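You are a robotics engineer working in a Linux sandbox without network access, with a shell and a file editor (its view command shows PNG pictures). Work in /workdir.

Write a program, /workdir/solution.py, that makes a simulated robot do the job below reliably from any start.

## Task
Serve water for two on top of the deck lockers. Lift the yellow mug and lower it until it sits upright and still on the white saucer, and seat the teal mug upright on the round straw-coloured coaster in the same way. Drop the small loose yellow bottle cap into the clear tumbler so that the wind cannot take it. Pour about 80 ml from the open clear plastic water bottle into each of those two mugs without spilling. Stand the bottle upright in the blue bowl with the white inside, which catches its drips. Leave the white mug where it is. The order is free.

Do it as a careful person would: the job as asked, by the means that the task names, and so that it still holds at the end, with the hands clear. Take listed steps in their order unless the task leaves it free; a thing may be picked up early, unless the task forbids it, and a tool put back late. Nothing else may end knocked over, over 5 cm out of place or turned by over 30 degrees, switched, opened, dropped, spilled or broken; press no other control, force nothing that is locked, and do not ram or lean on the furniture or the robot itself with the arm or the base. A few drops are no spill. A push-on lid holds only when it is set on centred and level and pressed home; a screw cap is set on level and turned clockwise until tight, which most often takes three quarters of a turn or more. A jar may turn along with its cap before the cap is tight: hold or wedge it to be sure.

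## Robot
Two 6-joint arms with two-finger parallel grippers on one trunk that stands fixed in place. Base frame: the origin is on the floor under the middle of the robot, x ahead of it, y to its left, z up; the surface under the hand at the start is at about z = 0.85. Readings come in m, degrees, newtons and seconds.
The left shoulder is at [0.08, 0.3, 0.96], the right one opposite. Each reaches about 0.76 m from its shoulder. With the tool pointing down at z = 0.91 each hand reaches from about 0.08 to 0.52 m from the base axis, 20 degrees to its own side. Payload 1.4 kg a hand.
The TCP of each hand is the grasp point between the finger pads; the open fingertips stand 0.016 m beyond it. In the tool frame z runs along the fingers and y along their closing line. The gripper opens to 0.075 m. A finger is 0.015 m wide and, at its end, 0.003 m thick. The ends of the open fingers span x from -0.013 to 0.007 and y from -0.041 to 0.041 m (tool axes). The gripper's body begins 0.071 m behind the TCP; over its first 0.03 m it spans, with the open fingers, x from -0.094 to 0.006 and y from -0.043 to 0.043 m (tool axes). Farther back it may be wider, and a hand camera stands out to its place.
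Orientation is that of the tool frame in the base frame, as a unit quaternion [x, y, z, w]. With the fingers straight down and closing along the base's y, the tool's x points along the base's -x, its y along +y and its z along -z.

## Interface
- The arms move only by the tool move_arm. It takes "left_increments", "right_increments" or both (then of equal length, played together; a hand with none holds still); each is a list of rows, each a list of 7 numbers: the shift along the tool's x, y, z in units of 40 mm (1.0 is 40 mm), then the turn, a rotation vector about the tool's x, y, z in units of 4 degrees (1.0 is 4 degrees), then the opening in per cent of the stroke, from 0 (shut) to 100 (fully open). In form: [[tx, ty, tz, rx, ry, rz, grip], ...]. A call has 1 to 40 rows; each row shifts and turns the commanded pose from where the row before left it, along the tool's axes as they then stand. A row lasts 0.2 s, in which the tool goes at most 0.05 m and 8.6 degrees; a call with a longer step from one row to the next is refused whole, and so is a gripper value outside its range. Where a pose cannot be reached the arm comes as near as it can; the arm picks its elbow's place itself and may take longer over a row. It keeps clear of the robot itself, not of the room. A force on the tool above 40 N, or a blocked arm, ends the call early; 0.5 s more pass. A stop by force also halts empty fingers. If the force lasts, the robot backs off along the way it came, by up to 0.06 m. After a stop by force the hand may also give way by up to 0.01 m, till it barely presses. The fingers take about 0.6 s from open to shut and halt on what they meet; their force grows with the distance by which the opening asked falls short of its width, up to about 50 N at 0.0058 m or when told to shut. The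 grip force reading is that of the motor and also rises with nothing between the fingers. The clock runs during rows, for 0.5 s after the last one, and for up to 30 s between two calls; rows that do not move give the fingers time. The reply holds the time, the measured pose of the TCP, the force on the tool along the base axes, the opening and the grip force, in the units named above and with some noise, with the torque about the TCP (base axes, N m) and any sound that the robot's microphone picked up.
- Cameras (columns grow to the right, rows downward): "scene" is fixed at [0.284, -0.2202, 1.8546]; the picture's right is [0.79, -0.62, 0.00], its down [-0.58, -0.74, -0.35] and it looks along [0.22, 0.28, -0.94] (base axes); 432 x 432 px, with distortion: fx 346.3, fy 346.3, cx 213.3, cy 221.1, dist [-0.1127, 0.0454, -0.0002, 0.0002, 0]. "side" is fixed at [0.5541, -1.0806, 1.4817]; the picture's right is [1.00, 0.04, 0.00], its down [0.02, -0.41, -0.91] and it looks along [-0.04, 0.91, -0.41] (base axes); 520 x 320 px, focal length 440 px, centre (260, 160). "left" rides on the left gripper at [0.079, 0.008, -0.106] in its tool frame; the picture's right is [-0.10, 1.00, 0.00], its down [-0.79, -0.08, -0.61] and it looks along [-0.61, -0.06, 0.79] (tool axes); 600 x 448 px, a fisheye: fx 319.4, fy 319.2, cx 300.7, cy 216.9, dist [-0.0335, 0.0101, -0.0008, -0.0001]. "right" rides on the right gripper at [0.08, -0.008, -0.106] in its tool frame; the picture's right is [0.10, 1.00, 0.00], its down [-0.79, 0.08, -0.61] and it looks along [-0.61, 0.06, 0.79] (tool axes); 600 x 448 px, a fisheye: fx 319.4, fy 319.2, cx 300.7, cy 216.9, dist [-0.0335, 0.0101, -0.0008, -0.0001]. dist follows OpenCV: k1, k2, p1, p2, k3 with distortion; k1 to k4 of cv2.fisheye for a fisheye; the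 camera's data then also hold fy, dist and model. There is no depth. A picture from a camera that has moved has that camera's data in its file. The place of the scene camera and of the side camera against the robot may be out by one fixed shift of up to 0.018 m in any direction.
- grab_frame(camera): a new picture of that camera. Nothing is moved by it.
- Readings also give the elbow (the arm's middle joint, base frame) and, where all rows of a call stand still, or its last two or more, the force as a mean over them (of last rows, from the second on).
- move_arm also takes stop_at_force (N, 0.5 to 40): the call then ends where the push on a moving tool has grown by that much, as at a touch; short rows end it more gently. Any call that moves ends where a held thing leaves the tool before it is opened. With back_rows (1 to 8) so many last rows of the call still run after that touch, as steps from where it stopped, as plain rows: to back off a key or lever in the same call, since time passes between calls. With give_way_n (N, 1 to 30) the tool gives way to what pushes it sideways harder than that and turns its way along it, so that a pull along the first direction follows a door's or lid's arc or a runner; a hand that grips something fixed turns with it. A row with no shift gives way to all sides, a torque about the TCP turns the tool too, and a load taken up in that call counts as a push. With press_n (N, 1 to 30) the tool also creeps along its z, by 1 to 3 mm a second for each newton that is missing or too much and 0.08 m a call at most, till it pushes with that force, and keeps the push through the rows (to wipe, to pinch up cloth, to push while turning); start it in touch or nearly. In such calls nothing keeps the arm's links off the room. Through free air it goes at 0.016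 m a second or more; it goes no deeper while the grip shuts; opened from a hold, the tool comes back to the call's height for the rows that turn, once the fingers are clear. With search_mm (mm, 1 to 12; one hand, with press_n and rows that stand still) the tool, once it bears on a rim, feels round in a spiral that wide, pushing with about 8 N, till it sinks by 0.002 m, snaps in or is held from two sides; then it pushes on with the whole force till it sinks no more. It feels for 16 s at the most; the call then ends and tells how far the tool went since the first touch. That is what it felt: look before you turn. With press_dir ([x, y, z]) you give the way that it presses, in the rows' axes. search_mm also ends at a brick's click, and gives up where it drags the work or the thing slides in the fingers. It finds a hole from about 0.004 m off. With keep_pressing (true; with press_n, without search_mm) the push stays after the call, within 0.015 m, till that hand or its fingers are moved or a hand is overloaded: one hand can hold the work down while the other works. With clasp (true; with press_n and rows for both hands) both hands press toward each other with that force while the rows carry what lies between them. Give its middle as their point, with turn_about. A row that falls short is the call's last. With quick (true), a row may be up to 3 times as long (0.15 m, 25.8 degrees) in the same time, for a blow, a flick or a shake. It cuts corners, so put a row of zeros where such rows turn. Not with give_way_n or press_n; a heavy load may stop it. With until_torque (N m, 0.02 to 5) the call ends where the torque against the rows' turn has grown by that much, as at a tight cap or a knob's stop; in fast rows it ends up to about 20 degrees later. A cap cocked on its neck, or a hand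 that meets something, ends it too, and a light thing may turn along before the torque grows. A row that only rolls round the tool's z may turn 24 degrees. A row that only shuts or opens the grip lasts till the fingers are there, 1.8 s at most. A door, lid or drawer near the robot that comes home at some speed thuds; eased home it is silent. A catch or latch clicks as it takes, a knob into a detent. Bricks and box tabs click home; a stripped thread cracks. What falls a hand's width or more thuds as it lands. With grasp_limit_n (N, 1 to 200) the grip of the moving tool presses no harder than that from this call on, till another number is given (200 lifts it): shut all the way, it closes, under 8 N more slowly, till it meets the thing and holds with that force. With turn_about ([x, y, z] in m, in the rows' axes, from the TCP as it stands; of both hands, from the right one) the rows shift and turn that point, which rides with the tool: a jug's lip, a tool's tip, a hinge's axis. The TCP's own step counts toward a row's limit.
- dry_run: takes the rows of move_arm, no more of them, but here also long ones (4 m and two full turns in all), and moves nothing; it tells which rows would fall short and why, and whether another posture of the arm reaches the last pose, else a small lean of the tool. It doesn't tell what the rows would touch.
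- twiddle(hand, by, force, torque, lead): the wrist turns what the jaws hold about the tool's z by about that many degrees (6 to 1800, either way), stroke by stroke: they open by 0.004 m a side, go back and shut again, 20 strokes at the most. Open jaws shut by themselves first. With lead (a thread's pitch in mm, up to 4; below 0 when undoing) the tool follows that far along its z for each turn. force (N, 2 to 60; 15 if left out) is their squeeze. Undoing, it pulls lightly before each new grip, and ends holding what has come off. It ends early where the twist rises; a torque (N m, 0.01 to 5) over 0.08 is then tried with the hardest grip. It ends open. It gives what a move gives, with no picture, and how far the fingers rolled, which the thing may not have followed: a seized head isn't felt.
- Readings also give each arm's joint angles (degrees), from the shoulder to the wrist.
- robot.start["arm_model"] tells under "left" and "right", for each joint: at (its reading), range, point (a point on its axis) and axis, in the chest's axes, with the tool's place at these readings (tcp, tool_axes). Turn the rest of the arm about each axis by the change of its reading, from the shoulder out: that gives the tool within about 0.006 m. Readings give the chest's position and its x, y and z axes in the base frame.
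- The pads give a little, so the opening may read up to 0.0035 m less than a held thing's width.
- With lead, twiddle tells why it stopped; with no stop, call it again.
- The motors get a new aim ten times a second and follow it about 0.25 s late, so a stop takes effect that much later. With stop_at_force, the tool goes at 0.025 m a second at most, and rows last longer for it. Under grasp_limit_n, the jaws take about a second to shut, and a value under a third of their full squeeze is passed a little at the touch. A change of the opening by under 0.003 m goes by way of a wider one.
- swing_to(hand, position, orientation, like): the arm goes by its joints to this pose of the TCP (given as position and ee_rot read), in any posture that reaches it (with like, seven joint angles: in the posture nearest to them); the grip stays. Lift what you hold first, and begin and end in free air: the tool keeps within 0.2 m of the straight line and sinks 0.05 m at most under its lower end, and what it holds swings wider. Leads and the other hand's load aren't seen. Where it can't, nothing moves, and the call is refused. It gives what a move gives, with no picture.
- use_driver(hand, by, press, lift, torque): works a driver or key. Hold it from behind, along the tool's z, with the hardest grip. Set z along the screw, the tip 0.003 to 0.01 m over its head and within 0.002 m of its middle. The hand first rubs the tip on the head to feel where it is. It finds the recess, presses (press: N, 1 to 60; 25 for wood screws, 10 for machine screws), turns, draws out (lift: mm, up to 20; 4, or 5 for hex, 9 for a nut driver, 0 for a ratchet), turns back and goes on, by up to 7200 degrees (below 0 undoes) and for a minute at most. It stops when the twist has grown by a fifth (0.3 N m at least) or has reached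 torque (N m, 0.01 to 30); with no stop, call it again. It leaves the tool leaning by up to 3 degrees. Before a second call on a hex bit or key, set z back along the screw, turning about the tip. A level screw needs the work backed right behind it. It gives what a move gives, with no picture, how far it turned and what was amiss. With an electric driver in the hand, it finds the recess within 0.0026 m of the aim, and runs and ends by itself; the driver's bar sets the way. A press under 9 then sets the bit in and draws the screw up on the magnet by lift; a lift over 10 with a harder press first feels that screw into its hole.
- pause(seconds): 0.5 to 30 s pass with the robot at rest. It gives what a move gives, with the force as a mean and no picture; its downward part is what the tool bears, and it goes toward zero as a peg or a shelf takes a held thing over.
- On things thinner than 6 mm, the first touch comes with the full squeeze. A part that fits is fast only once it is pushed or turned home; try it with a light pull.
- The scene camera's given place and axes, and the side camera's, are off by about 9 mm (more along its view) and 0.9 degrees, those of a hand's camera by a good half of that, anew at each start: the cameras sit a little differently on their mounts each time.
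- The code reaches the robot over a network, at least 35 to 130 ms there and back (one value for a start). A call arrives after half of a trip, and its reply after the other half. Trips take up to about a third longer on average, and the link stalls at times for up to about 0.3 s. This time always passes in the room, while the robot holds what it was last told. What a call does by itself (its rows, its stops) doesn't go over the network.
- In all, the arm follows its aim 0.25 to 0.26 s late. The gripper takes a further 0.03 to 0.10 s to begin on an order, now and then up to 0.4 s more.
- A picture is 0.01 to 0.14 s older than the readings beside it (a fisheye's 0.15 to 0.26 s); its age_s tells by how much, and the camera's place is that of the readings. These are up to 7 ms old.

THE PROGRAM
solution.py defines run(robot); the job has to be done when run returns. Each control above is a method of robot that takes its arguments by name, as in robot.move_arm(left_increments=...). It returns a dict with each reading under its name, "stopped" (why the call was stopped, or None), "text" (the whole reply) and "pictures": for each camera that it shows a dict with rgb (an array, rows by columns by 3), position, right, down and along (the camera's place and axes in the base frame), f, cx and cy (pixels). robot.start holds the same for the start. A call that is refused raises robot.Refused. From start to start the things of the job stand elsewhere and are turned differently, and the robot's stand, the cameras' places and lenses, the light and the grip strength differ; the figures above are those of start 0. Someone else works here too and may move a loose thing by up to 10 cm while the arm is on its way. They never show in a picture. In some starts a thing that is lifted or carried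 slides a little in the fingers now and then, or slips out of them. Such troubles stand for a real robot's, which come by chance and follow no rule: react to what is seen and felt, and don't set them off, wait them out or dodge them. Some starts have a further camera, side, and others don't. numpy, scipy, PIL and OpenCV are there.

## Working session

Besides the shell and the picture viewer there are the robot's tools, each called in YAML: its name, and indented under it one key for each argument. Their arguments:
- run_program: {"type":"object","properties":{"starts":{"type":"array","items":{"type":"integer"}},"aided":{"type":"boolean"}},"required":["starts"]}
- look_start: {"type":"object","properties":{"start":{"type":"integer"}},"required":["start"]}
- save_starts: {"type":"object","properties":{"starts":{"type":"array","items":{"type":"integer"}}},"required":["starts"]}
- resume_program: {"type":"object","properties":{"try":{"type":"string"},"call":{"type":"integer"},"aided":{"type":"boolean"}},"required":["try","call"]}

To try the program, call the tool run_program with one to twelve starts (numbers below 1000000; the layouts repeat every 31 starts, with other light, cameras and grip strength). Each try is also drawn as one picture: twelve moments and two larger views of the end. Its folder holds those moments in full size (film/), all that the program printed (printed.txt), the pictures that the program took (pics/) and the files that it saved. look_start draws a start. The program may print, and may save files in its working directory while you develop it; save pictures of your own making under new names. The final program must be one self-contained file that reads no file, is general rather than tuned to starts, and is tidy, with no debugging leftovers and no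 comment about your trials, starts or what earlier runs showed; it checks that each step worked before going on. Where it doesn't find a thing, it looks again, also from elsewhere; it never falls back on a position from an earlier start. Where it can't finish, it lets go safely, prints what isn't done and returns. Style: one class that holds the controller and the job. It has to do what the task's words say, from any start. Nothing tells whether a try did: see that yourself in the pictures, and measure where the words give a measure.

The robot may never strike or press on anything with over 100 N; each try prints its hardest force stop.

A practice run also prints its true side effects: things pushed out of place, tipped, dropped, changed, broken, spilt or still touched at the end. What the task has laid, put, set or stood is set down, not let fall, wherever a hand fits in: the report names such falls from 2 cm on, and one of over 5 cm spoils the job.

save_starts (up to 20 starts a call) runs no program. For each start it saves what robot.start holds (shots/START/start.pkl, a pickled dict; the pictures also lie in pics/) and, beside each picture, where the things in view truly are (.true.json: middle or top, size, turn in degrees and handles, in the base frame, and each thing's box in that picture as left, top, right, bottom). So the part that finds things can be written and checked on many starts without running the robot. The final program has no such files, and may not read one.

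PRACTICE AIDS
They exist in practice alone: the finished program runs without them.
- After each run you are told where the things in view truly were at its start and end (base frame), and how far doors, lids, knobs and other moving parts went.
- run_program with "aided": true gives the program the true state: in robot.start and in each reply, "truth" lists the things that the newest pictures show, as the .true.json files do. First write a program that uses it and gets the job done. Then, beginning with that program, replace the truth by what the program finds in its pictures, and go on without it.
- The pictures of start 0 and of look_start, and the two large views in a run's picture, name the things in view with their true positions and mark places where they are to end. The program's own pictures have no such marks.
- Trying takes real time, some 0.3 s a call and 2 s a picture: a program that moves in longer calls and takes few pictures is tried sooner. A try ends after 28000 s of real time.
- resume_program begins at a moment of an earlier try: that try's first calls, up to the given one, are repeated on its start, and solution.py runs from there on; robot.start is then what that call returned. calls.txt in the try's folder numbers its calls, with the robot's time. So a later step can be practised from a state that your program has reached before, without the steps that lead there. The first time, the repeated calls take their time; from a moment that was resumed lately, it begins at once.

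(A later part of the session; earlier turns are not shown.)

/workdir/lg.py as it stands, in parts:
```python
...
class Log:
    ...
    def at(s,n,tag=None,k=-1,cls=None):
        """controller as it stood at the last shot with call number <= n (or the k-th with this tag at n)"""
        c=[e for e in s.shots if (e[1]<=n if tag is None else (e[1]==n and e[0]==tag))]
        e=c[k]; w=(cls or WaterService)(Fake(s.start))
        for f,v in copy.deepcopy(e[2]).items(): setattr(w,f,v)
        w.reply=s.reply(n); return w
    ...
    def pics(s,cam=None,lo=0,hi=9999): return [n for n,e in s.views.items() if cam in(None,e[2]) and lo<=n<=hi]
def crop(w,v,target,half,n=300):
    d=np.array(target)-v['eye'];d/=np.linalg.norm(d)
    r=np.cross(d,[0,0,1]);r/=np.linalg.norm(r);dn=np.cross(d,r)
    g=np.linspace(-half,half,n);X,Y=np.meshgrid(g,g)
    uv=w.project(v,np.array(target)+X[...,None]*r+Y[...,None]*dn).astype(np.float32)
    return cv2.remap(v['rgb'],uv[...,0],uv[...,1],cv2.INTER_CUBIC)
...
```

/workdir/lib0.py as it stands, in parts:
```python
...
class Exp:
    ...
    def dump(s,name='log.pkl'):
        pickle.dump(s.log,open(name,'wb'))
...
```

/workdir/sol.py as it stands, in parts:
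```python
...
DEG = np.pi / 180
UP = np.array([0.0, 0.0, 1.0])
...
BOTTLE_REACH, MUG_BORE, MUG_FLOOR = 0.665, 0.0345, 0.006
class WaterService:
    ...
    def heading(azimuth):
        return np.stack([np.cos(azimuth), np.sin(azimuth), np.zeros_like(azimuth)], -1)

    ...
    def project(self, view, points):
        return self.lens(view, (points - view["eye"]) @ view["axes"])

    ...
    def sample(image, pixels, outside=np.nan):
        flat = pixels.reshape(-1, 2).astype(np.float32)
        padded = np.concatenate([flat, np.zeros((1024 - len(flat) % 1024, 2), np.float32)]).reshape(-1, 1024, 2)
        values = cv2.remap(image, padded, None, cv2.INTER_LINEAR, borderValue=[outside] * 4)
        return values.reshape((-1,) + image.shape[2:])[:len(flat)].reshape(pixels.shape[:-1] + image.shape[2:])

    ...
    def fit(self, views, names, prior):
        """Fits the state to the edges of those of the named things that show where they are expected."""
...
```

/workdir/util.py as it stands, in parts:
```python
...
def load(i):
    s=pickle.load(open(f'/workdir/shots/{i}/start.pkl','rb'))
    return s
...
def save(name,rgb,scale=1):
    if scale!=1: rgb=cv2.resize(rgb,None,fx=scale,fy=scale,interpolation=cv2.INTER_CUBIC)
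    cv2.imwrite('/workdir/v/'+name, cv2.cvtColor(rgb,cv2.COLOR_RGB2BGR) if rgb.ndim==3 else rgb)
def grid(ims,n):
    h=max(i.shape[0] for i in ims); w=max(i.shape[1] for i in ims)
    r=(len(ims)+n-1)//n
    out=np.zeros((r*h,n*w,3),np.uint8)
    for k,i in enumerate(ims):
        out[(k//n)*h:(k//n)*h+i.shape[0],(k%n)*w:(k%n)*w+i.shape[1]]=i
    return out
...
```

View /workdir/v/a.png

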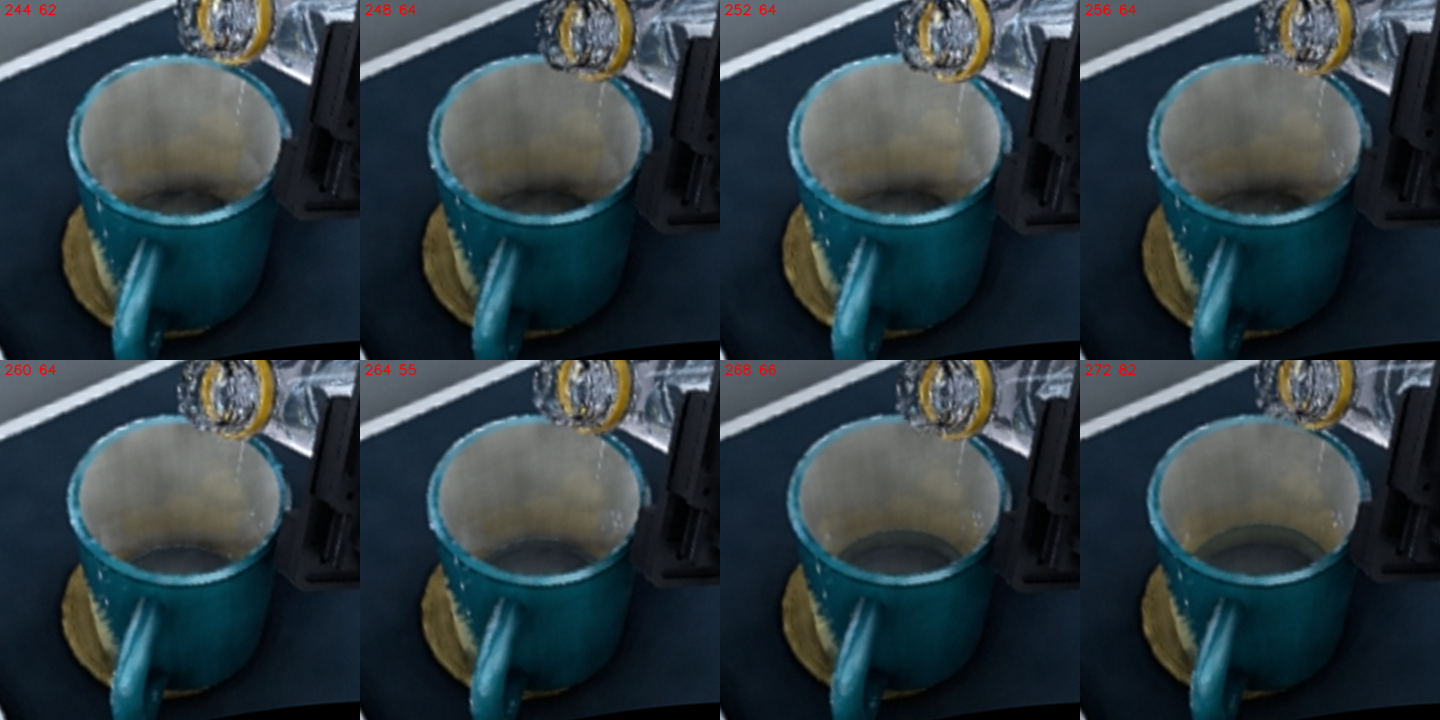

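```bash
cd /workdir; ls runs | cut -c1-3 | uniq -c; for r in runs/0*; do n=$(grep -c measure $r/log.txt 2>/dev/null); [ "${n:-0}" -gt 0 ] && echo -n "$(basename $r):$n "; done; cat dbg.py
```

```text
      1 003
      1 004
      1 005
      1 006
     12 007
      4 008
      4 009
      4 010
      4 011
      1 012
      1 013
      1 014
      6 015
      1 017
      1 018
      1 019
      8 020
      1 021
     12 022
      1 023
     11 024
     12 025
008_start0:21 008_start2:14 009_start0:51 009_start1:38 009_start12:51 009_start24:3 011_start0:10 011_start1:11 011_start12:18 011_start24:12 015_start32:12 015_start35:7 015_start39:11 015_start48:31 015_start52:12 015_start57:10 020_start35:14 020_start48:12 020_start57:34 020_start65:13 020_start68:11 020_start69:14 020_start71:12 020_start72:10 022_start104:16 022_start106:17 022_start107:15 022_start108:11 022_start109:16 022_start111:16 022_start112:12 022_start115:13 022_start57:12 022_start95:15 022_start98:13 024_start106:13 024_start108:12 024_start109:14 024_start113:12 024_start54:12 024_start56:14 024_start57:15 024_start58:10 024_start59:13 024_start60:14 024_start61:14 025_start200:13 025_start201:12 025_start202:14 025_start203:13 025_start204:14 025_start205:16 025_start206:13 025_start207:15 025_start208:10 025_start209:12 025_start210:13 025_start57:12 

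import pickle, time, traceback, copy
LIMIT = 1500
np.set_printoptions(precision=1, suppress=True, linewidth=220)
class Proxy:
    def __init__(s, robot): s.r = robot; s.start = robot.start; s.Refused = robot.Refused; s.log = []; s.n = 0; s.truth = []; s.t = 0
    def call(s, name, **k):
        if s.t > LIMIT: raise KeyboardInterrupt
        r = getattr(s.r, name)(**k); s.n += 1; s.t = r.get('t', s.t)
        c = dict(r)
        if r.get('pictures'):
            c['pictures'] = {n: dict(p, rgb=cv2.imencode('.png', p['rgb'])[1]) for n, p in r['pictures'].items()}
            s.truth = r.get('truth', [])
        s.log.append(('call', s.n, name, k, c)); return r
    def move_arm(s, **k): return s.call('move_arm', **k)
    def swing_to(s, **k): return s.call('swing_to', **k)
    def grab_frame(s, **k): return s.call('grab_frame', **k)
    def pause(s, **k): return s.call('pause', **k)
FIELDS = 'state covariance known handle votes mount seen_at held water weight opening trim wanted command load_centre onset sought beside pour_room first_hold misses label_slide'.split()
class Dbg(WaterService):
    depth = 0
    def say(s, *a):
        s.out.write('%3d %5.1f ' % (s.robot.n, s.reply['t']) + ' ' * s.depth + ' '.join(map(str, a)) + '\n'); s.out.flush()
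    def shot(s, tag):
        s.robot.log.append((tag, s.robot.n, copy.deepcopy({f: getattr(s, f) for f in FIELDS if hasattr(s, f)})))
    def snap(s, c):
        v = super().snap(c); s.robot.log.append(('view', s.robot.n, c, v['joints'], v['widths'])); return v
    def look(s, *c):
        s.shot('before'); V = super().look(*c); s.shot('after')
        for v in V:
            s.say('look', v['camera'], ' '.join('%s%d' % (n[:3], 100 * a) for n in s.known + s.loads() if (a := s.agreement([v], n)) is not None))
        for h, n in s.held.items():
            if n:
                f, A = s.thing_frame(n); c = f + A[:, 2] * BODIES[n][-1][1] / 2
                T = [(np.linalg.norm(t['centre'] - c), t) for t in s.robot.truth if 'tilt' in t]
                t = min(T, key=lambda x: x[0])[1] if T else None
                lf, lA = s.load_frame(h)
                s.say('  load', n, 'foot', (f - TOP * UP) * 1000, 'tilt', np.degrees(A[:2, 2]), 'inhand', lf * 1000, np.degrees(lA[:, 2]), 'W %.1f w %.1f run %.0f' % (s.weight[h], s.reply[h + '_width'] * 1000, 1000 * (s.hold_height(s.load_frame(h)) - s.hold_height(s.first_hold[h]))), t and ('TRUE', t['name'], t['centre'], 'tilt', t['tilt'], t['foot_top_z'], 'mid', (c * 1000)))
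        return V
    def locate(s, name, *a, **k):
        old = s.foot(name); r = super().locate(name, *a, **k); s.say('locate', name, r, old * 1000, s.foot(name) * 1000); return r
    def settle(s, h, *a):
        n = s.robot.n; e = lambda: (s.reading(h)[0] - s.forward(h, s.wanted[h])[0]) * 1000
        e0 = e(); super().settle(h, *a); s.say('settle', h, e0, '->', e(), s.robot.n - n, 'trim', np.degrees(s.trim[h]))
    def measure(s, v, n):
        s.shot('measure'); r = super().measure(v, n); s.say('measure', n, '%.1f' % r, 'W %.1f' % s.weight['right'], 'tilt %.1f' % np.degrees(np.arccos(s.thing_frame('bottle')[1][2, 2])), [t['tilt'] for t in s.robot.truth if 'bottle' in t['name']]); return r
    def refit_load(s, n, v, *a):
        r = super().refit_load(n, v, *a)
        if r: s.say("SLID", n)
        return r
    def follow_label(s, v):
        a = s.label_slide; r = super().follow_label(v)
        if not r or a is not s.label_slide: s.say('LABEL', r, s.label_slide[:3] * 1000, np.degrees(s.label_slide[3:]))
        return r
    def likeliest_slip(s, n, v):
        r = super().likeliest_slip(n, v); s.say('WIDE', n, r[0] * 1000, np.degrees(r[1][:, 2])); return r
    def swing(s, h, *a):
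        why = s.reply['stopped']; z = s.reading(h)[0][2]; super().swing(h, *a); s.say('SWING', h, why and why[:50], 'z %.0f -> %.0f' % (z * 1000, s.reading(h)[0][2] * 1000))
    def lip_miss(s, *a):
        r = super().lip_miss(*a); s.say('lip miss %.1f' % (r * 1000)); return r
def traced(name):
    def f(s, *a, **k):
        shape = lambda x: getattr(x, 'shape', None)
        show = lambda x: np.degrees([x[0], np.arccos(x[1][2, 2])]) if name == 'plan_placing' and isinstance(x, tuple) else round(np.degrees(x), 1) if name == 'splash' and isinstance(x, float) else x if isinstance(x, (str, float, int, type(None))) else (np.r_[x[:3] * 1000, np.degrees(x[3:])] if shape(x) == (6,) else x * 1000) if isinstance(x, np.ndarray) and x.size < 7 else '.'
        s.say(name, *map(show, a)); s.shot(name); s.depth += 1
        try: r = getattr(WaterService, name)(s, *a, **k)
        except Exception as e: s.say('!!', repr(e)); raise
        finally: s.depth -= 1
        if name.startswith('plan') or name == 'calibrate_mount': s.say('  ->', r if not isinstance(r, tuple) else [np.degrees(x) if shape(x) == (3,) else show(x) for x in r])
        if name in ('grip', 'lower'): s.say('  -> width', s.reply[a[0] + '_width'], s.reply[a[0] + '_gripper_force'], 'err', (s.reading(a[0])[0] - s.forward(a[0], s.wanted[a[0]])[0]) * 1000, s.held[a[0]] and (s.thing_frame(s.held[a[0]])[0] - TOP * UP) * 1000)
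        if name in ('survey', 'seat'): s.say('  things', *['%s %s' % (n[:3], s.foot(n)[:2] * 1000) for n in s.known])
        return r
    setattr(Dbg, name, f)
for _n in 'seat pick place prepare fill splash aim_lip recover survey travel grip lower step_back lift plan_grasp plan_pour plan_placing set_aside let_go calibrate_mount'.split(): traced(_n)
def run(robot):
    p = Proxy(robot); w = Dbg(p); w.out = open('log.txt', 'w')
    try: w.serve()
    except KeyboardInterrupt: print('LIMIT')
    except Exception: traceback.print_exc(limit=-2); traceback.print_exc(file=w.out)
    finally:
        w.shot('end'); pickle.dump((robot.start, p.log), open('log.pkl', 'wb'))
```

```bash
cd /workdir; cat src/c_see.py
```

```text
    # ------------------------------------------------------------------ pictures

    def start_filter(self):
        """One Gaussian state: the things' feet, the fixed cameras' errors, each arm's joint offsets, backlash
        and shift, and how each hand's load lies in it.  At first an arm's shift makes up for its offsets."""
        arm = np.r_[np.array([1, 1.5, 2, 2.2, 2.2, 2.5, 0.3, 0.3, 0.4, 1.2, 1, 1]) * DEG, [0.004] * 3]
        spreads = {name: np.array([1.0, 1.0, 1e-4]) for name in OUTLINES}
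        spreads.update({name: np.r_[[0.014] * 3, [1.0 * DEG] * 3] for name in self.fixed})
        spreads.update({hand: arm for hand in SIDE})
        spreads.update({(hand, "load"): np.ones(6) for hand in SIDE})
        ends = np.cumsum([len(spread) for spread in spreads.values()])
        self.slot = {name: slice(end - len(spreads[name]), end) for name, end in zip(spreads, ends)}
        self.spread = np.concatenate(list(spreads.values()))
        self.state, root = np.zeros(ends[-1]), np.diag(self.spread)
        self.known, self.handle, self.votes, self.mount, self.seen_at = [], {}, {}, {}, {}
        for hand in SIDE:
            picture, (position, axes) = self.robot.start["pictures"][hand], self.reading(hand)
            self.mount[hand] = [(picture["position"] - position) @ axes, axes.T @ self.picture_axes(picture)]
            self.seen_at[hand] = self.read_joints(hand)
            first, shifts = self.slot[hand].start, self.twist(lambda: self.true_frame(hand), [hand], position)[:3]
            root[first + 12:first + 15, first:first + 6] = -shifts[:, first:first + 6] * arm[:6]
        self.covariance = root @ root.T

    def restart(self, key, values, spreads):
        slot = self.slot[key]
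        self.state[slot] = values
        self.covariance[slot, :] = self.covariance[:, slot] = 0
        self.covariance[slot, slot] = np.diag(np.square(spreads))

    def foot(self, name):
        return self.state[self.slot[name]].copy()

    def put(self, name, foot, spread=0.01):
        """Starts tracking a standing thing afresh at this place."""
        self.restart(name, foot, [spread, spread, 0.001 if foot[2] > TOP + 0.001 else 1e-4])
        self.votes.pop(name, None)
        if name not in self.known:
            self.known.append(name)

    def forget(self, name):
        if name in self.known:
            self.known.remove(name)

    @staticmethod
    def picture_axes(picture):
        return Rotation.from_matrix(np.array([picture["right"], picture["down"], picture["along"]]).T).as_matrix()

    def snap(self, camera):
        """Takes a picture and notes how the robot stood in it."""
        picture = self.robot.grab_frame(camera=camera)["pictures"][camera]
        view = dict(picture, camera=camera, maps={}, image=picture["rgb"].astype(np.float32),
                    joints={hand: self.read_joints(hand) for hand in SIDE},
                    widths={hand: self.reply[hand + "_width"] for hand in SIDE})
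        self.place_camera(view)
        return view

    def camera_frame(self, view):
        camera = view["camera"]
        if camera in SIDE:
            position, axes = self.true_frame(camera, view["joints"][camera])
            return position + axes @ self.mount[camera][0], axes @ self.mount[camera][1]
        error = self.state[self.slot[camera]]
        return view["position"] + error[:3], Rotation.from_rotvec(error[3:]).as_matrix() @ self.picture_axes(view)

    def place_camera(self, view):
        view["eye"], view["axes"] = self.camera_frame(view)

    def twist(self, frame, keys, pivot):
        """How a frame shifts and turns about a pivot with these parts of the state: 6 by the state's size."""
        origin, axes = frame()
        jacobian = np.zeros((6, len(self.state)))
        for index in np.r_[tuple(self.slot[key] for key in keys)]:
            self.state[index] += 1e-5
            moved, turned = frame()
            self.state[index] -= 1e-5
            change = turned @ axes.T
            jacobian[:, index] = np.r_[moved + change @ (pivot - origin) - pivot, change[[2, 0, 1], [1, 2, 0]]] / 1e-5
        return jacobian

    def twists(self, view, names):
        """For each thing, how it moves against the camera with the state."""
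        camera = self.twist(lambda: self.camera_frame(view), [view["camera"]], view["eye"])
        return {name: self.twist(lambda: self.thing_frame(name, view["joints"]),
                                 [hand, (hand, "load")] if hand else [name], view["eye"]) - camera
                for name, hand in zip(names, map(self.holder, names))}

    @staticmethod
    def lens(view, rays):
        """Pixels of rays given in the camera's axes."""
        x, y, z = np.moveaxis(rays, -1, 0)
        k = [float(value) for value in view.get("dist", np.zeros(5))]
        if view.get("model") == "fisheye":
            radius = np.hypot(x, y) + 1e-9
            angle = np.minimum(np.arctan2(radius, z), 1.7)
            square = angle * angle
            scale = angle * (1 + square * (k[0] + square * (k[1] + square * (k[2] + square * k[3])))) / radius
            u, v = x * scale, y * scale
        else:
            depth = np.maximum(z, 1e-3)
            x, y = np.clip(x / depth, -2, 2), np.clip(y / depth, -2, 2)
            square = x * x + y * y
            scale = 1 + square * (k[0] + square * (k[1] + square * k[4]))
            u = x * scale + 2 * k[2] * x * y + k[3] * (square + 2 * x * x)
            v = y * scale + k[2] * (square + 2 * y * y) + 2 * k[3] * x * y
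        return np.stack([view["cx"] + view["f"] * u, view["cy"] + view.get("fy", view["f"]) * v], -1)

    def project(self, view, points):
        return self.lens(view, (points - view["eye"]) @ view["axes"])

    @staticmethod
    def sample(image, pixels, outside=np.nan):
        flat = pixels.reshape(-1, 2).astype(np.float32)
        padded = np.concatenate([flat, np.zeros((1024 - len(flat) % 1024, 2), np.float32)]).reshape(-1, 1024, 2)
        values = cv2.remap(image, padded, None, cv2.INTER_LINEAR, borderValue=[outside] * 4)
        return values.reshape((-1,) + image.shape[2:])[:len(flat)].reshape(pixels.shape[:-1] + image.shape[2:])

    @staticmethod
    def channel(view, name):
        """A colour channel, in units of a clear edge.  That of the thin band on the bottle's neck is blank
        wherever something broad has its colour."""
        if name not in view["maps"]:
            weights, step = CHANNELS[name]
            image = view["maps"][name] = cv2.GaussianBlur(view["image"] @ np.float32(weights) / step, (0, 0), 0.7)
            if name == "band":
                disc = cv2.getStructuringElement(cv2.MORPH_ELLIPSE, (13, 13))
                broad = cv2.morphologyEx(np.uint8(cv2.medianBlur(image, 5) > 0.6), cv2.MORPH_OPEN, disc)
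                image[cv2.dilate(broad, disc[4:-4, 4:-4]) > 0] = np.nan
        return view["maps"][name]

    def holder(self, name):
        return next((hand for hand in SIDE if self.held[hand] == name), None)

    def loads(self):
        return [name for name in self.held.values() if name]

    def load_frame(self, hand):
        """The foot and axes of a hand's load, in the tool's axes."""
        values = self.state[self.slot[hand, "load"]]
        return values[:3].copy(), Rotation.from_rotvec(values[3:]).as_matrix()

    def set_load(self, hand, frame):
        self.state[self.slot[hand, "load"]] = np.r_[frame[0], Rotation.from_matrix(frame[1]).as_rotvec()]

    @staticmethod
    def hold_height(frame):
        """How far up a load with this frame the fingertips are."""
        return (APEX - frame[0]) @ frame[1][:, 2]

    @staticmethod
    def slid(frame, drop, tilt=np.eye(3)):
        """A load's frame after it has run down its own axis by so much, and has turned about the TCP."""
        return (frame[0] - np.multiply.outer(drop, frame[1][:, 2])) @ tilt.T, tilt @ frame[1]

    def thing_frame(self, name, joints=None):
        """A thing's foot and axes, whether it stands or is held."""
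        hand = self.holder(name)
        if not hand:
            return self.foot(name), np.eye(3)
        (position, axes), (foot, lie) = self.true_frame(hand, joints and joints[hand]), self.load_frame(hand)
        return position + axes @ foot, axes @ lie

    def hull_points(self, name):
        """Points whose convex hulls make up a thing, in its own axes."""
        circle = self.heading(np.linspace(0, 2 * np.pi, 20, endpoint=False))
        parts = [np.concatenate([circle * radius + UP * z for z in (0, height / 2, height)])
                 for radius, height in BODIES[name]]
        if name == "bowl":
            parts[0][:20] *= 0.6
        if name in self.handle:
            parts.append(HANDLE[:, :1] * self.heading(self.handle[name]) + HANDLE[:, 1:] * UP)
        return parts

    def free_mask(self, view, name=None, foot=None):
        """For each pixel, how deep the view of this thing is free; BEHIND marks other things in its background."""
        mask = np.full(view["image"].shape[:2], 2 * BEHIND, np.float32)
        covers, eye, ahead = [], view["eye"], view["axes"][:, 2]
        for hand in SIDE:
            position, axes = self.true_frame(hand, view["joints"][hand])
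            if hand == view["camera"]:
                for finger in np.split(self.both_fingers(FINGER_HULL, view["widths"][hand]), 2):
                    between = [finger + k * (corner - finger) for corner in finger for k in (0.33, 0.67, 1)]
                    covers.append((0, position + np.concatenate(between) @ axes.T, 4))
                for edge in np.arange(-0.05, 0.05, 0.02):
                    plate = [(x, y, z) for x in (0.008, -0.1) for y in (edge, edge + 0.02) for z in (-0.058, -0.1)]
                    covers.append((0, position + np.array(plate) @ axes.T, 4))
                continue
            spheres = np.concatenate([self.both_fingers(FINGER, view["widths"][hand]), PALM])
            centres, radii = self.forward(hand, view["joints"][hand], links=True)
            centres = np.concatenate([centres, position + spheres[:, :3] @ axes.T])
            for centre, radius in zip(centres, np.r_[radii, spheres[:, 3]]):
                if (centre - eye) @ ahead > radius:
                    covers.append((np.linalg.norm(centre - eye) - radius, centre + BALL * (radius + 0.008), 1))
        seat = SEATS[name][0] if name in SEATS else None
        for other in self.known + self.loads():
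            there, axes = self.thing_frame(other, view["joints"])
            if other != name and (there - eye) @ ahead > 0:
                hides = other != seat if foot is None else self.hides(other, there, name, foot, eye)
                covers += [(0 if hides else BEHIND, there + part @ axes.T, 2) for part in self.hull_points(other)]
        for depth, points, border in sorted(covers, key=lambda cover: -cover[0]):
            hull = cv2.convexHull(np.clip(self.project(view, points), -3000, 3000).astype(np.int32))
            cv2.fillConvexPoly(mask, hull, depth)
            cv2.polylines(mask, [hull], True, depth, 2 * border)
        if view["camera"] in SIDE:
            cv2.circle(mask, (int(view["cx"]), int(view["cy"])), int(1.02 * view["f"]) + 100, 0, 200)
        return mask

    def in_sight(self, view, mask, rays, channel=None):
        """Which points, given from the camera, the mask leaves free.  Clear plastic needs a free background too."""
        depth = 1.5 * BEHIND if channel == "pale" else np.linalg.norm(rays, axis=-1)
        return self.sample(mask, self.lens(view, np.float32(rays @ view["axes"])), 0) > depth

    def hides(self, other, there, name, foot, eye):
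        """Whether another thing is in front of this one where they overlap."""
        if self.holder(other) or self.holder(name):
            return bool(self.holder(other))
        if other in ("saucer", "coaster", "cap") or (name, other) == ("cap", "tumbler"):
            return False
        if name in ("saucer", "coaster"):
            return True
        if np.hypot(*(there - foot)[:2]) < 0.03:
            return name == "bowl"
        return np.hypot(*(there - eye)[:2]) < np.hypot(*(foot - eye)[:2])

    def outline(self, name, eye, axes):
        """A thing's edges as seen from eyes (..., 3), all relative to its foot.  For each feature: points,
        tangents, outward normals, which points show, the channel and its sign."""
        eye = (eye @ axes)[..., None, :]
        facing, distance = np.arctan2(eye[..., 1], eye[..., 0]), np.hypot(eye[..., 0], eye[..., 1])
        features = []
        for kind, radius, height, channel, sign in OUTLINES[name]:
            flank = np.arccos(np.minimum(1, radius / (distance + 1e-9)))
            if kind == "side":
                height = np.tile(np.linspace(*height, 8), 2)
                radial = self.heading(facing + flank * np.repeat([1, -1], 8))
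                tangents, outward, shows = UP + 0 * radial, radial, flank + 0 * height > 0.3
            else:
                around = np.linspace(-np.pi, np.pi, 32, endpoint=False)
                radial = self.heading(facing + around)
                tangents, rise, near = np.cross(UP, radial), eye[..., 2] - height, np.abs(around) < flank
                shows = {"ring": rise + 0 * around > 0.15 * distance, "top": near != (rise > 0),
                         "foot": near == (rise > 0), "face": np.abs(around) < flank - 0.25}[kind]
                outward = {"top": radial + UP, "foot": radial - UP, "face": 0 * radial - UP}.get(kind, radial)
            points = radial * radius + np.multiply.outer(height, UP)
            normals = self.unit(np.cross(tangents, points - eye))
            normals *= np.sign((normals * outward).sum(-1, keepdims=True))
            if channel in AGAINST_DARK:
                shows = shows & (self.unit(eye - points) @ axes[2] > 0.26)
            features.append((points @ axes.T, tangents @ axes.T, normals @ axes.T, shows, channel, sign))
        return features

    def evidence(self, view, name, feet, mask, reach=0.003, axes=np.eye(3)):
        """For each of these feet: the summed edge evidence and the number of edge points in sight.  A background
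        of its own colour does not speak against a single foot that is checked, but it does in a search."""
        total = count = 0
        rays = (feet - view["eye"]).astype(np.float32)
        for points, _, normals, shows, channel, sign in self.outline(name, -rays, axes):
            points = points + rays[..., None, :]
            step = normals * np.maximum(reach, 1.5 * np.linalg.norm(rays, axis=-1) / view["f"])[..., None, None]
            inner, outer = (self.lens(view, np.float32((points + k * step) @ view["axes"]))
                            for k in (-0.5 if channel == "band" else -1, 1))
            strong, weak = (self.sample(self.channel(view, channel), pixels) for pixels in (inner, outer)[::sign])
            contrast = np.tanh(strong - weak)
            if feet.ndim == 1 and sign == 1 and channel not in AGAINST_DARK:
                shows = shows & ((weak < 0.8) | (contrast > 0.3))
            shows = shows & np.isfinite(contrast) & self.in_sight(view, mask, points, channel)
            total, count = total + np.where(shows, contrast, 0).sum(-1), count + shows.sum(-1)
        return total, count

    def support(self, view, name, mask=None, reach=0.003):
        """The edge evidence for a thing being where it is believed to be, and its points in sight."""
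        if name == "bottle" and view["camera"] not in SIDE and self.seated(name):
            return 0, 0  # from afar it does not show against the bowl
        foot, axes = self.thing_frame(name, view["joints"])
        return self.evidence(view, name, foot, self.free_mask(view, name, foot) if mask is None else mask, reach, axes)

    def find_edges(self, view, points, tangents, normals, image, width):
        """Looks across an outline for the nearest step down in the image.  Gives the points that found one,
        how their pixels move across the edge as they shift, and how far off they lie."""
        pixels = self.project(view, points)
        slopes = np.stack([self.project(view, points + 1e-5 * axis) - pixels for axis in np.eye(3)], -1) / 1e-5
        along = np.einsum("nij,nj->ni", slopes, tangents)
        across = self.unit(along[:, ::-1] * [1, -1])
        gradients = np.einsum("ni,nij->nj", across, slopes)
        flip = np.sign((gradients * normals).sum(-1, keepdims=True))
        offsets = np.arange(-width - 1.5, width + 1.6, 0.5)
        profiles = self.sample(image, pixels[:, None] + offsets[:, None] * (across * flip)[:, None])
        steps, offsets = np.nan_to_num(profiles[:, :-4] - profiles[:, 4:]), offsets[3:-3]
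        peaks = (steps[:, 1:-1] >= steps[:, :-2]) & (steps[:, 1:-1] >= steps[:, 2:])
        merit = np.where(peaks, steps[:, 1:-1], 0) * np.exp(-0.5 * (offsets / width) ** 2)
        best, rows = merit.argmax(1), np.arange(len(points))
        before, peak, after = (steps[rows, best + k] for k in range(3))
        misses = offsets[best] + 0.25 * (before - after) / np.minimum(before - 2 * peak + after, -1e-6)
        good = (merit[rows, best] > 0.15) & ((points - view["eye"]) @ view["axes"][:, 2] > 0.02)
        return points[good], (gradients * flip)[good], misses[good]

    def edge_rows(self, view, name, width, mask):
        """All edge measurements of a thing, with their weights."""
        (foot, axes), rows = self.thing_frame(name, view["joints"]), []
        for points, tangents, normals, shows, channel, sign in self.outline(name, view["eye"] - foot, axes):
            shows = shows & self.in_sight(view, mask, foot + points - view["eye"], channel)
            points, gradients, misses = self.find_edges(view, foot + points[shows], tangents[shows], normals[shows],
                                                        sign * self.channel(view, channel), width)
            doubt = 0.0015 if name in ("bottle", "tumbler") else 0.0008
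            variances = (0.5 ** 2 + doubt ** 2 * (gradients ** 2).sum(-1)) * max(1, len(points) / 6)
            rows.append((points, gradients, misses, 1 / variances))
        return [np.concatenate(column) for column in zip(*rows)]

    @staticmethod
    def robust_step(design, misses, weights, width, information, drift):
        """A Gauss-Newton step that discounts stray edges; drift is how far the prior mean was left."""
        step = np.zeros(design.shape[1])
        for scale in (1.5, 1.0, 0.6, 0.4, 0.4):
            damped = weights / (1 + ((misses - design @ step) / (scale * width)) ** 2)
            normal = information + design.T @ (design * damped[:, None])
            step = np.linalg.solve(normal, design.T @ (misses * damped) - information @ drift)
        return step, normal

    def age(self, view):
        """Lets old knowledge fade: things creep a little, and an arm's backlash changes as it moves."""
        for name in self.known:
            slot = self.slot[name]
            self.covariance[slot, slot] += np.diag([0.0004 ** 2, 0.0004 ** 2, 0])
        for hand in SIDE:
            travel = np.abs(view["joints"][hand] - self.seen_at[hand]).max()
            keep = 0.97 * np.exp(-travel / (45 * DEG))
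            play, load = slice(self.slot[hand].start + 6, self.slot[hand].start + 12), self.slot[hand, "load"]
            self.state[play] *= keep
            self.covariance[play, :] *= keep
            self.covariance[:, play] *= keep
            self.covariance[play, play] += np.diag(self.spread[play] ** 2) * (1 - keep ** 2)
            if self.held[hand]:
                self.covariance[load, load] += self.slide(hand, 0.001, 0.7 * DEG)
            self.seen_at[hand] = view["joints"][hand]
        self.place_camera(view)

    def slide(self, hand, shift, turn):
        """The covariance of a load's sliding between the pads, and of its turning about the TCP.  The pads hold
        the bottle squarely, while a mug can rock on them."""
        jacobian = self.twist(lambda: self.load_frame(hand), [(hand, "load")], np.zeros(3))
        back, rock = np.linalg.inv(jacobian[:, self.slot[hand, "load"]]), 0.12 if self.held[hand] == "bottle" else 0.5
        return back @ np.diag(np.square([shift, 0.7 * rock * shift, shift, rock * turn, turn, rock * turn])) @ back.T

    def edges(self, view, masks):
        """The outlines of these things that are in sight: names, rays, normals and the images that show them."""
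        edges = []
        for name, mask in masks.items():
            foot, axes = self.thing_frame(name, view["joints"])
            for points, _, normals, shows, channel, sign in self.outline(name, view["eye"] - foot, axes):
                rays = foot + points - view["eye"]
                shows = shows & self.in_sight(view, mask, rays, channel)
                if shows.any():
                    edges.append((name, rays[shows], normals[shows], sign * self.channel(view, channel)))
        return edges

    def likeliest(self, sights):
        """The draw of six normal variables that best fits edges to their pictures.  A sight is a view, its
        edges, and the matrix that turns a draw into their shift and turn about the camera."""
        elite = np.zeros((1, 6))
        for count, width, keep in ((1500, 1.4, 25), (600, 0.6, 15), (400, 0.35, 8), (300, 0.18, 4), (200, 0.08, 1)):
            draws = elite[np.arange(count) % len(elite)] + width * self.random.standard_normal((count, 6))
            draws[:len(elite)] = elite
            scores = -0.5 * (draws ** 2).sum(-1)
            for view, edges, root in sights:
                blur = np.linalg.norm(root.T @ np.r_[np.eye(3), np.cross(np.eye(3), edges[0][1][0])]) / np.sqrt(3)
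                moves = draws @ root.T
                turns = np.float32(Rotation.from_rotvec(moves[:, 3:]).as_matrix().transpose(0, 2, 1) @ view["axes"])
                shifts = np.float32(moves[:, None, :3] @ view["axes"])
                for _, rays, normals, image in edges:
                    step = normals * np.clip(0.6 * width * blur, 0.0025, 0.018)
                    inner, outer = (self.sample(image, self.lens(view, np.float32(rays + k * step) @ turns + shifts))
                                    for k in (-1, 1))
                    scores += np.nan_to_num(np.tanh(inner - outer)).sum(-1)
            elite = draws[np.argsort(-scores)[:keep]]
        return elite[0]

    def align(self, view, names):
        """Coarse search for how these things lie against the camera as a whole, within the uncertainty."""
        edges = self.edges(view, self.masks(view, names))
        if sum(len(edge[1]) for edge in edges) >= 12:
            jacobian = np.mean(list(self.twists(view, sorted({edge[0] for edge in edges})).values()), axis=0)
            spread = jacobian @ self.covariance @ jacobian.T + np.eye(6) * 1e-10
            root = np.linalg.cholesky(spread)
            move = root @ self.likeliest([(view, edges, root)])
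            self.state += self.covariance @ jacobian.T @ np.linalg.solve(spread, move)
            self.place_camera(view)

    def masks(self, view, names):
        return {name: self.free_mask(view, name, self.thing_frame(name, view["joints"])[0]) for name in names}

    def absorb(self, view):
        """Updates the filter with one new picture: first the standing things, which fix the camera, then the loads."""
        self.age(view)
        for group in [self.known] + [[name] for name in self.loads()]:
            prior = self.state.copy()
            self.align(view, group)
            self.fit([view], group, prior)

    def fit(self, views, names, prior):
        """Fits the state to the edges of those of the named things that show where they are expected."""
        information, sights = np.linalg.inv(self.covariance), []
        for view in views:
            self.place_camera(view)
            for name, mask in self.masks(view, names).items():
                total, count = self.support(view, name, mask, 0.004)
                if count >= 8 and total >= SURE[name] * count:
                    sights.append((view, name, mask, self.twists(view, [name])[name]))
        if not sights:
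            self.state = prior.copy()
        for widest in (7, 4, 3, 2, 2) * bool(sights):
            blocks = []
            for view, name, mask, twist in sights:
                self.place_camera(view)
                width = widest if view["camera"] in SIDE else min(widest, 3)
                points, gradients, misses, weights = self.edge_rows(view, name, width, mask)
                design = np.c_[gradients, np.cross(points - view["eye"], gradients)] @ twist
                blocks.append((design, misses, weights, np.full(len(misses), width)))
            step, normal = self.robust_step(*map(np.concatenate, zip(*blocks)), information, self.state - prior)
            self.state += step
            self.covariance = np.linalg.inv((normal + normal.T) / 2)
        for view in views:
            self.place_camera(view)

    def calibrate_mount(self, view):
        """Finds where a hand's camera sits, from the edges of the open fingers.  Tells whether it worked."""
        hand = view["camera"]
        position, axes = self.true_frame(hand, view["joints"][hand])
        opening, steps = view["widths"][hand], np.linspace(0, 1, 4, endpoint=False)[:, None]
        points = (FINGER_EDGES[:, :-1, None] + steps * np.diff(FINGER_EDGES, axis=1)[:, :, None]).reshape(-1, 3)
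        tangents = np.repeat(np.diff(FINGER_EDGES, axis=1), len(steps), 1).reshape(-1, 3)
        outward = np.repeat([[0, -1, 0], [0, 1, 0]], len(points) // 2, 0)
        points = position + self.both_fingers(points, opening) @ axes.T
        tangents, outward = (self.both_fingers(vectors, 0) @ axes.T for vectors in (tangents, outward))
        dark, nominal = -self.channel(view, "red"), self.mount[hand][0].copy()
        shifts = self.random.normal(0, 0.006, (4000, 1, 3))
        inner, outer = (self.sample(dark, self.project(view, points + k * outward - shifts @ axes.T))
                        for k in (-0.002, 0.002))
        self.mount[hand][0] = nominal + shifts[np.nan_to_num(np.tanh(inner - outer)).sum(-1).argmax(), 0]
        for width in (5, 3, 2, 2):
            self.place_camera(view)
            _, gradients, misses = self.find_edges(view, points, tangents, outward, dark, width)
            self.mount[hand][0] += self.robust_step(-gradients @ axes, misses, 0.3, width,
                                                    np.eye(3) / 0.005 ** 2, self.mount[hand][0] - nominal)[0]
        if (np.abs(misses) < 1).sum() < 0.7 * len(points):
            self.mount[hand][0] = nominal
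            return False
        return True
```

```bash
cd /workdir; cat > wd.py <<'EOF'
# builds the unwrapped-wall data set of all pours
import sys,os
from lg import *
def wall(w,view,name):
    view, slot, before = dict(view), w.slot[name], (w.state.copy(), w.covariance.copy())
    w.covariance[slot, slot] += 0.004 ** 2 * np.eye(3)
    w.fit([view], [name], before[0])
    foot, heights = w.foot(name), np.arange(-0.002, 0.084, 0.0005)
    w.state, w.covariance = before
    away = np.arctan2(*(foot - view["eye"])[1::-1]) + np.linspace(-45, 45, 31) * DEG
    points = foot + MUG_BORE * w.heading(away)[:, None] + heights[:, None] * UP
    rays = view["eye"] - points
    crossings = points + rays * (0.088 - heights[:, None]) / rays[..., 2:] - foot
    colours = w.sample(cv2.GaussianBlur(view["image"], (0, 0), 0.8), w.project(view, points), 0)
    shows = np.hypot(crossings[..., 0], crossings[..., 1]) < MUG_BORE - 0.002
    return dict(col=colours,shows=shows,eye=view['eye']-foot,crop=crop(w,view,foot+0.06*UP,0.06,200))
out=[]
for run in sys.argv[2:]:
    try:
        L=Log(run); txt=[l.split() for l in open(sorted(glob.glob('runs/'+run))[-1]+'/log.txt')]
        cur=None
        for l in txt:
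            if len(l)<4: continue
            n=int(l[0]) if l[0].isdigit() else None
            if l[2]=='fill': cur=dict(run=run,name=l[3]+' mug',items=[]); out.append(cur)
            elif l[2]=='splash':
                tilt=float(l[4])
                if not cur['items']:
                    k=L.pics('left',0,n)[-1]; w=L.at(n,'splash'); cur['items'].append(dict(wall(w,L.view(w,k),cur['name']),n=k,old=None,tilt=None))
            elif l[2]=='measure':
                k=L.pics('left',0,n)[-1]; w=L.at(n,'measure'); cur['items'].append(dict(wall(w,L.view(w,k),cur['name']),n=k,old=float(l[5]),tilt=tilt))
    except Exception as e: print(run,repr(e))
pickle.dump([c for c in out if c['items']],open(sys.argv[1],'wb')); print(len(out))
EOF
export OMP_NUM_THREADS=1
(python wd.py wa.pkl $(cd runs; ls -d 020_* 022_*) &
python wd.py wb.pkl $(cd runs; ls -d 024_* 025_*) ; wait) 2>&1 | tail
```

```text
53
48
```

```bash
cd /workdir; cat > wv.py <<'EOF'
import sys,pickle,numpy as np,cv2
from util import save,grid
D=pickle.load(open('wa.pkl','rb'))+pickle.load(open('wb.pkl','rb'))
def strip(it,base):
    c=np.log(it['col']+4);b=np.log(base['col']+4)
    d=c-b; blue=d[...,2]-d[...,0]
    sh=it['shows']&base['shows']
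    a=np.clip(it['col'],0,255).astype(np.uint8); a=np.clip(a*1.4,0,255).astype(np.uint8)
    g=np.clip(128+blue*400,0,255).astype(np.uint8); g=np.dstack([g,g,g]); g[~sh]=(60,0,0)
    l=np.clip(128+d.mean(-1)*200,0,255).astype(np.uint8); l=np.dstack([l,l,l]); l[~sh]=(60,0,0)
    im=np.concatenate([a,g,l],0).transpose(1,0,2)[::-1]
    im=cv2.resize(np.ascontiguousarray(im),(140,172),interpolation=cv2.INTER_NEAREST)
    if it['old'] is not None:
        y=int(171-((it['old']/3739+0.006)+0.002)/0.0005); im[y,40:54]=(255,0,0)
        cv2.putText(im,'%.0f'%it['old'],(2,12),0,.4,(255,0,0),1)
    return im
rows=[]
for i in map(int,sys.argv[1:]):
    c=D[i]; ims=[strip(it,c['items'][0]) for it in c['items'][-10:]]
    cv2.putText(ims[0],'%d %s'%(i,c['run'][4:]),(2,26),0,.4,(255,255,0),1)
    rows+=ims+[np.zeros_like(ims[0])]*(10-len(ims))
save('a.png',grid(rows,10))
EOF
python - <<'EOF'
import pickle
D=pickle.load(open('/workdir/wa.pkl','rb'))+pickle.load(open('/workdir/wb.pkl','rb'))
for i,c in enumerate(D): print(i,c['run'],c['name'][:1],' '.join('%.0f'%it['old'] for it in c['items'][1:]))
EOF
```

```text
0 020_start35 t 0 0 0 0 35 69 73 81
1 020_start35 y 0 23 61 74 74 85
2 020_start48 t 8 7 6 0 40 74 76
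3 020_start48 y 0 19 40 50 86
4 020_start57 t 0 0 0 0 31 69 71 74 85
5 020_start57 y 6 0 42 41 42 42 42 42 61
6 020_start57 y 233
7 020_start65 t 0 0 0 0 20 49 75 75 84
8 020_start65 y 0 44 68 76
9 020_start68 t 0 0 0 0 26 65 68 82
10 020_start68 y 20 50 78
11 020_start69 t 3 1 4 1 4 40 72 72 72 79
12 020_start69 y 3 32 53 83
13 020_start71 t 0 0 0 0 19 48 72 81
14 020_start71 y 0 46 67 79
15 020_start72 t 0 0 1 1 8 39 81
16 020_start72 y 22 59 78
17 022_start104 t 0 0 0 0 23 54 73 75 84
18 022_start104 y 0 14 49 78
19 022_start106 t 
20 022_start106 y 0 0 0 0 44 61 82
21 022_start106 t 0 15 46 79
22 022_start107 t 0 0 0 0 32 69 71 80
23 022_start107 y 0 0 0 23 64 66 87
24 022_start108 t 0 0 0 0 37 66 79
25 022_start108 y 0 22 54 77
26 022_start109 t 3 3 3 2 0 39 66 75
27 022_start109 y 3 33 74 75
28 022_start111 t 0 0 0 0 0 20 48 72 82
29 022_start111 y 25 61 73 76
30 022_start112 t 6 5 6 5 24 54 71 81
31 022_start112 y 0 41 70 77
32 022_start115 t 0 8 9 10 28 57 72 84
33 022_start115 y 0 27 61 72 80
34 022_start57 t 0 0 0 0 34 72 72 78
35 022_start57 y 0 30 62 79
36 022_start95 t 0 2 2 0 5 22 36 69 72 83
37 022_start95 y 0 35 74 75 77
38 022_start98 t 2 1 0 2 16 51 66 83
39 022_start98 y 0 20 60 71 84
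40 024_start106 y 0 0 0 0 34 67 69 83
41 024_start106 t 0 21 56 72 81
42 024_start108 y 0 0 0 0 34 66 68 88
43 024_start108 t 2 34 70 82
44 024_start109 y 0 0 0 0 0 37 69 72 74 83
45 024_start109 t 6 39 75 75
46 024_start113 t 0 0 0 0 24 54 75 78
47 024_start113 y 0 22 52 78
48 024_start54 y 0 0 0 0 13 42 76
49 024_start54 t 0 22 59 74 77
50 024_start56 y 0 0 0 0 27 60 74 74 81
51 024_start56 t 0 20 53 70 80
52 024_start57 t 0 0 0 0 27 66 68 79
53 024_start57 y 9 24 60 82
54 024_start58 y 0 0 0 0 20 46 76
55 024_start58 t 18 52 76
56 024_start59 y 1 0 1 2 3 26 60 78
57 024_start59 t 3 20 53 74 77
58 024_start60 y 0 0 0 0 18 40 74 74 77
59 024_start60 t 25 68 67 69 83
60 024_start61 y 0 0 0 0 35 68 71 72 93
61 024_start61 t 0 3 50 67 77
62 025_start200 t 0 0 0 0 39 62 79
63 025_start200 y 0 26 67 67 75 82
64 025_start201 t 2 1 3 2 28 65 70 79
65 025_start201 y 0 24 62 77
66 025_start202 y 0 0 0 0 36 70 72 78
67 025_start202 t 6 0 17 52 71 77
68 025_start203 y 8 9 7 7 30 32 63 74 80
69 025_start203 t 5 6 36 81
70 025_start204 y 0 0 0 0 22 53 73 74 79
71 025_start204 t 0 23 62 70 80
72 025_start205 y 0 0 0 0 31 68 70 77
73 025_start205 t 62 64 64 64 64 55 66 82
74 025_start206 t 0 0 0 14 38 70 74 78
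75 025_start206 y 2 32 67 72 79
76 025_start207 t 0 0 0 0 18 48 74 79
77 025_start207 y 0 0 0 0 46 64 86
78 025_start208 y 3 2 4 2 2 37 71 75
79 025_start208 t 70 76
80 025_start209 y 0 0 6 0 24 55 72 72 78
81 025_start209 t 19 58 75
82 025_start210 y 0 0 0 0 30 64 69 75 82
83 025_start210 t 0 17 48 84
84 025_start57 t 0 0 0 0 28 61 76
85 025_start57 y 0 38 70 74 80
```

```bash
cd /workdir; python wv.py 73 79 68 45 78 5 36
```

```text
(no output)
```

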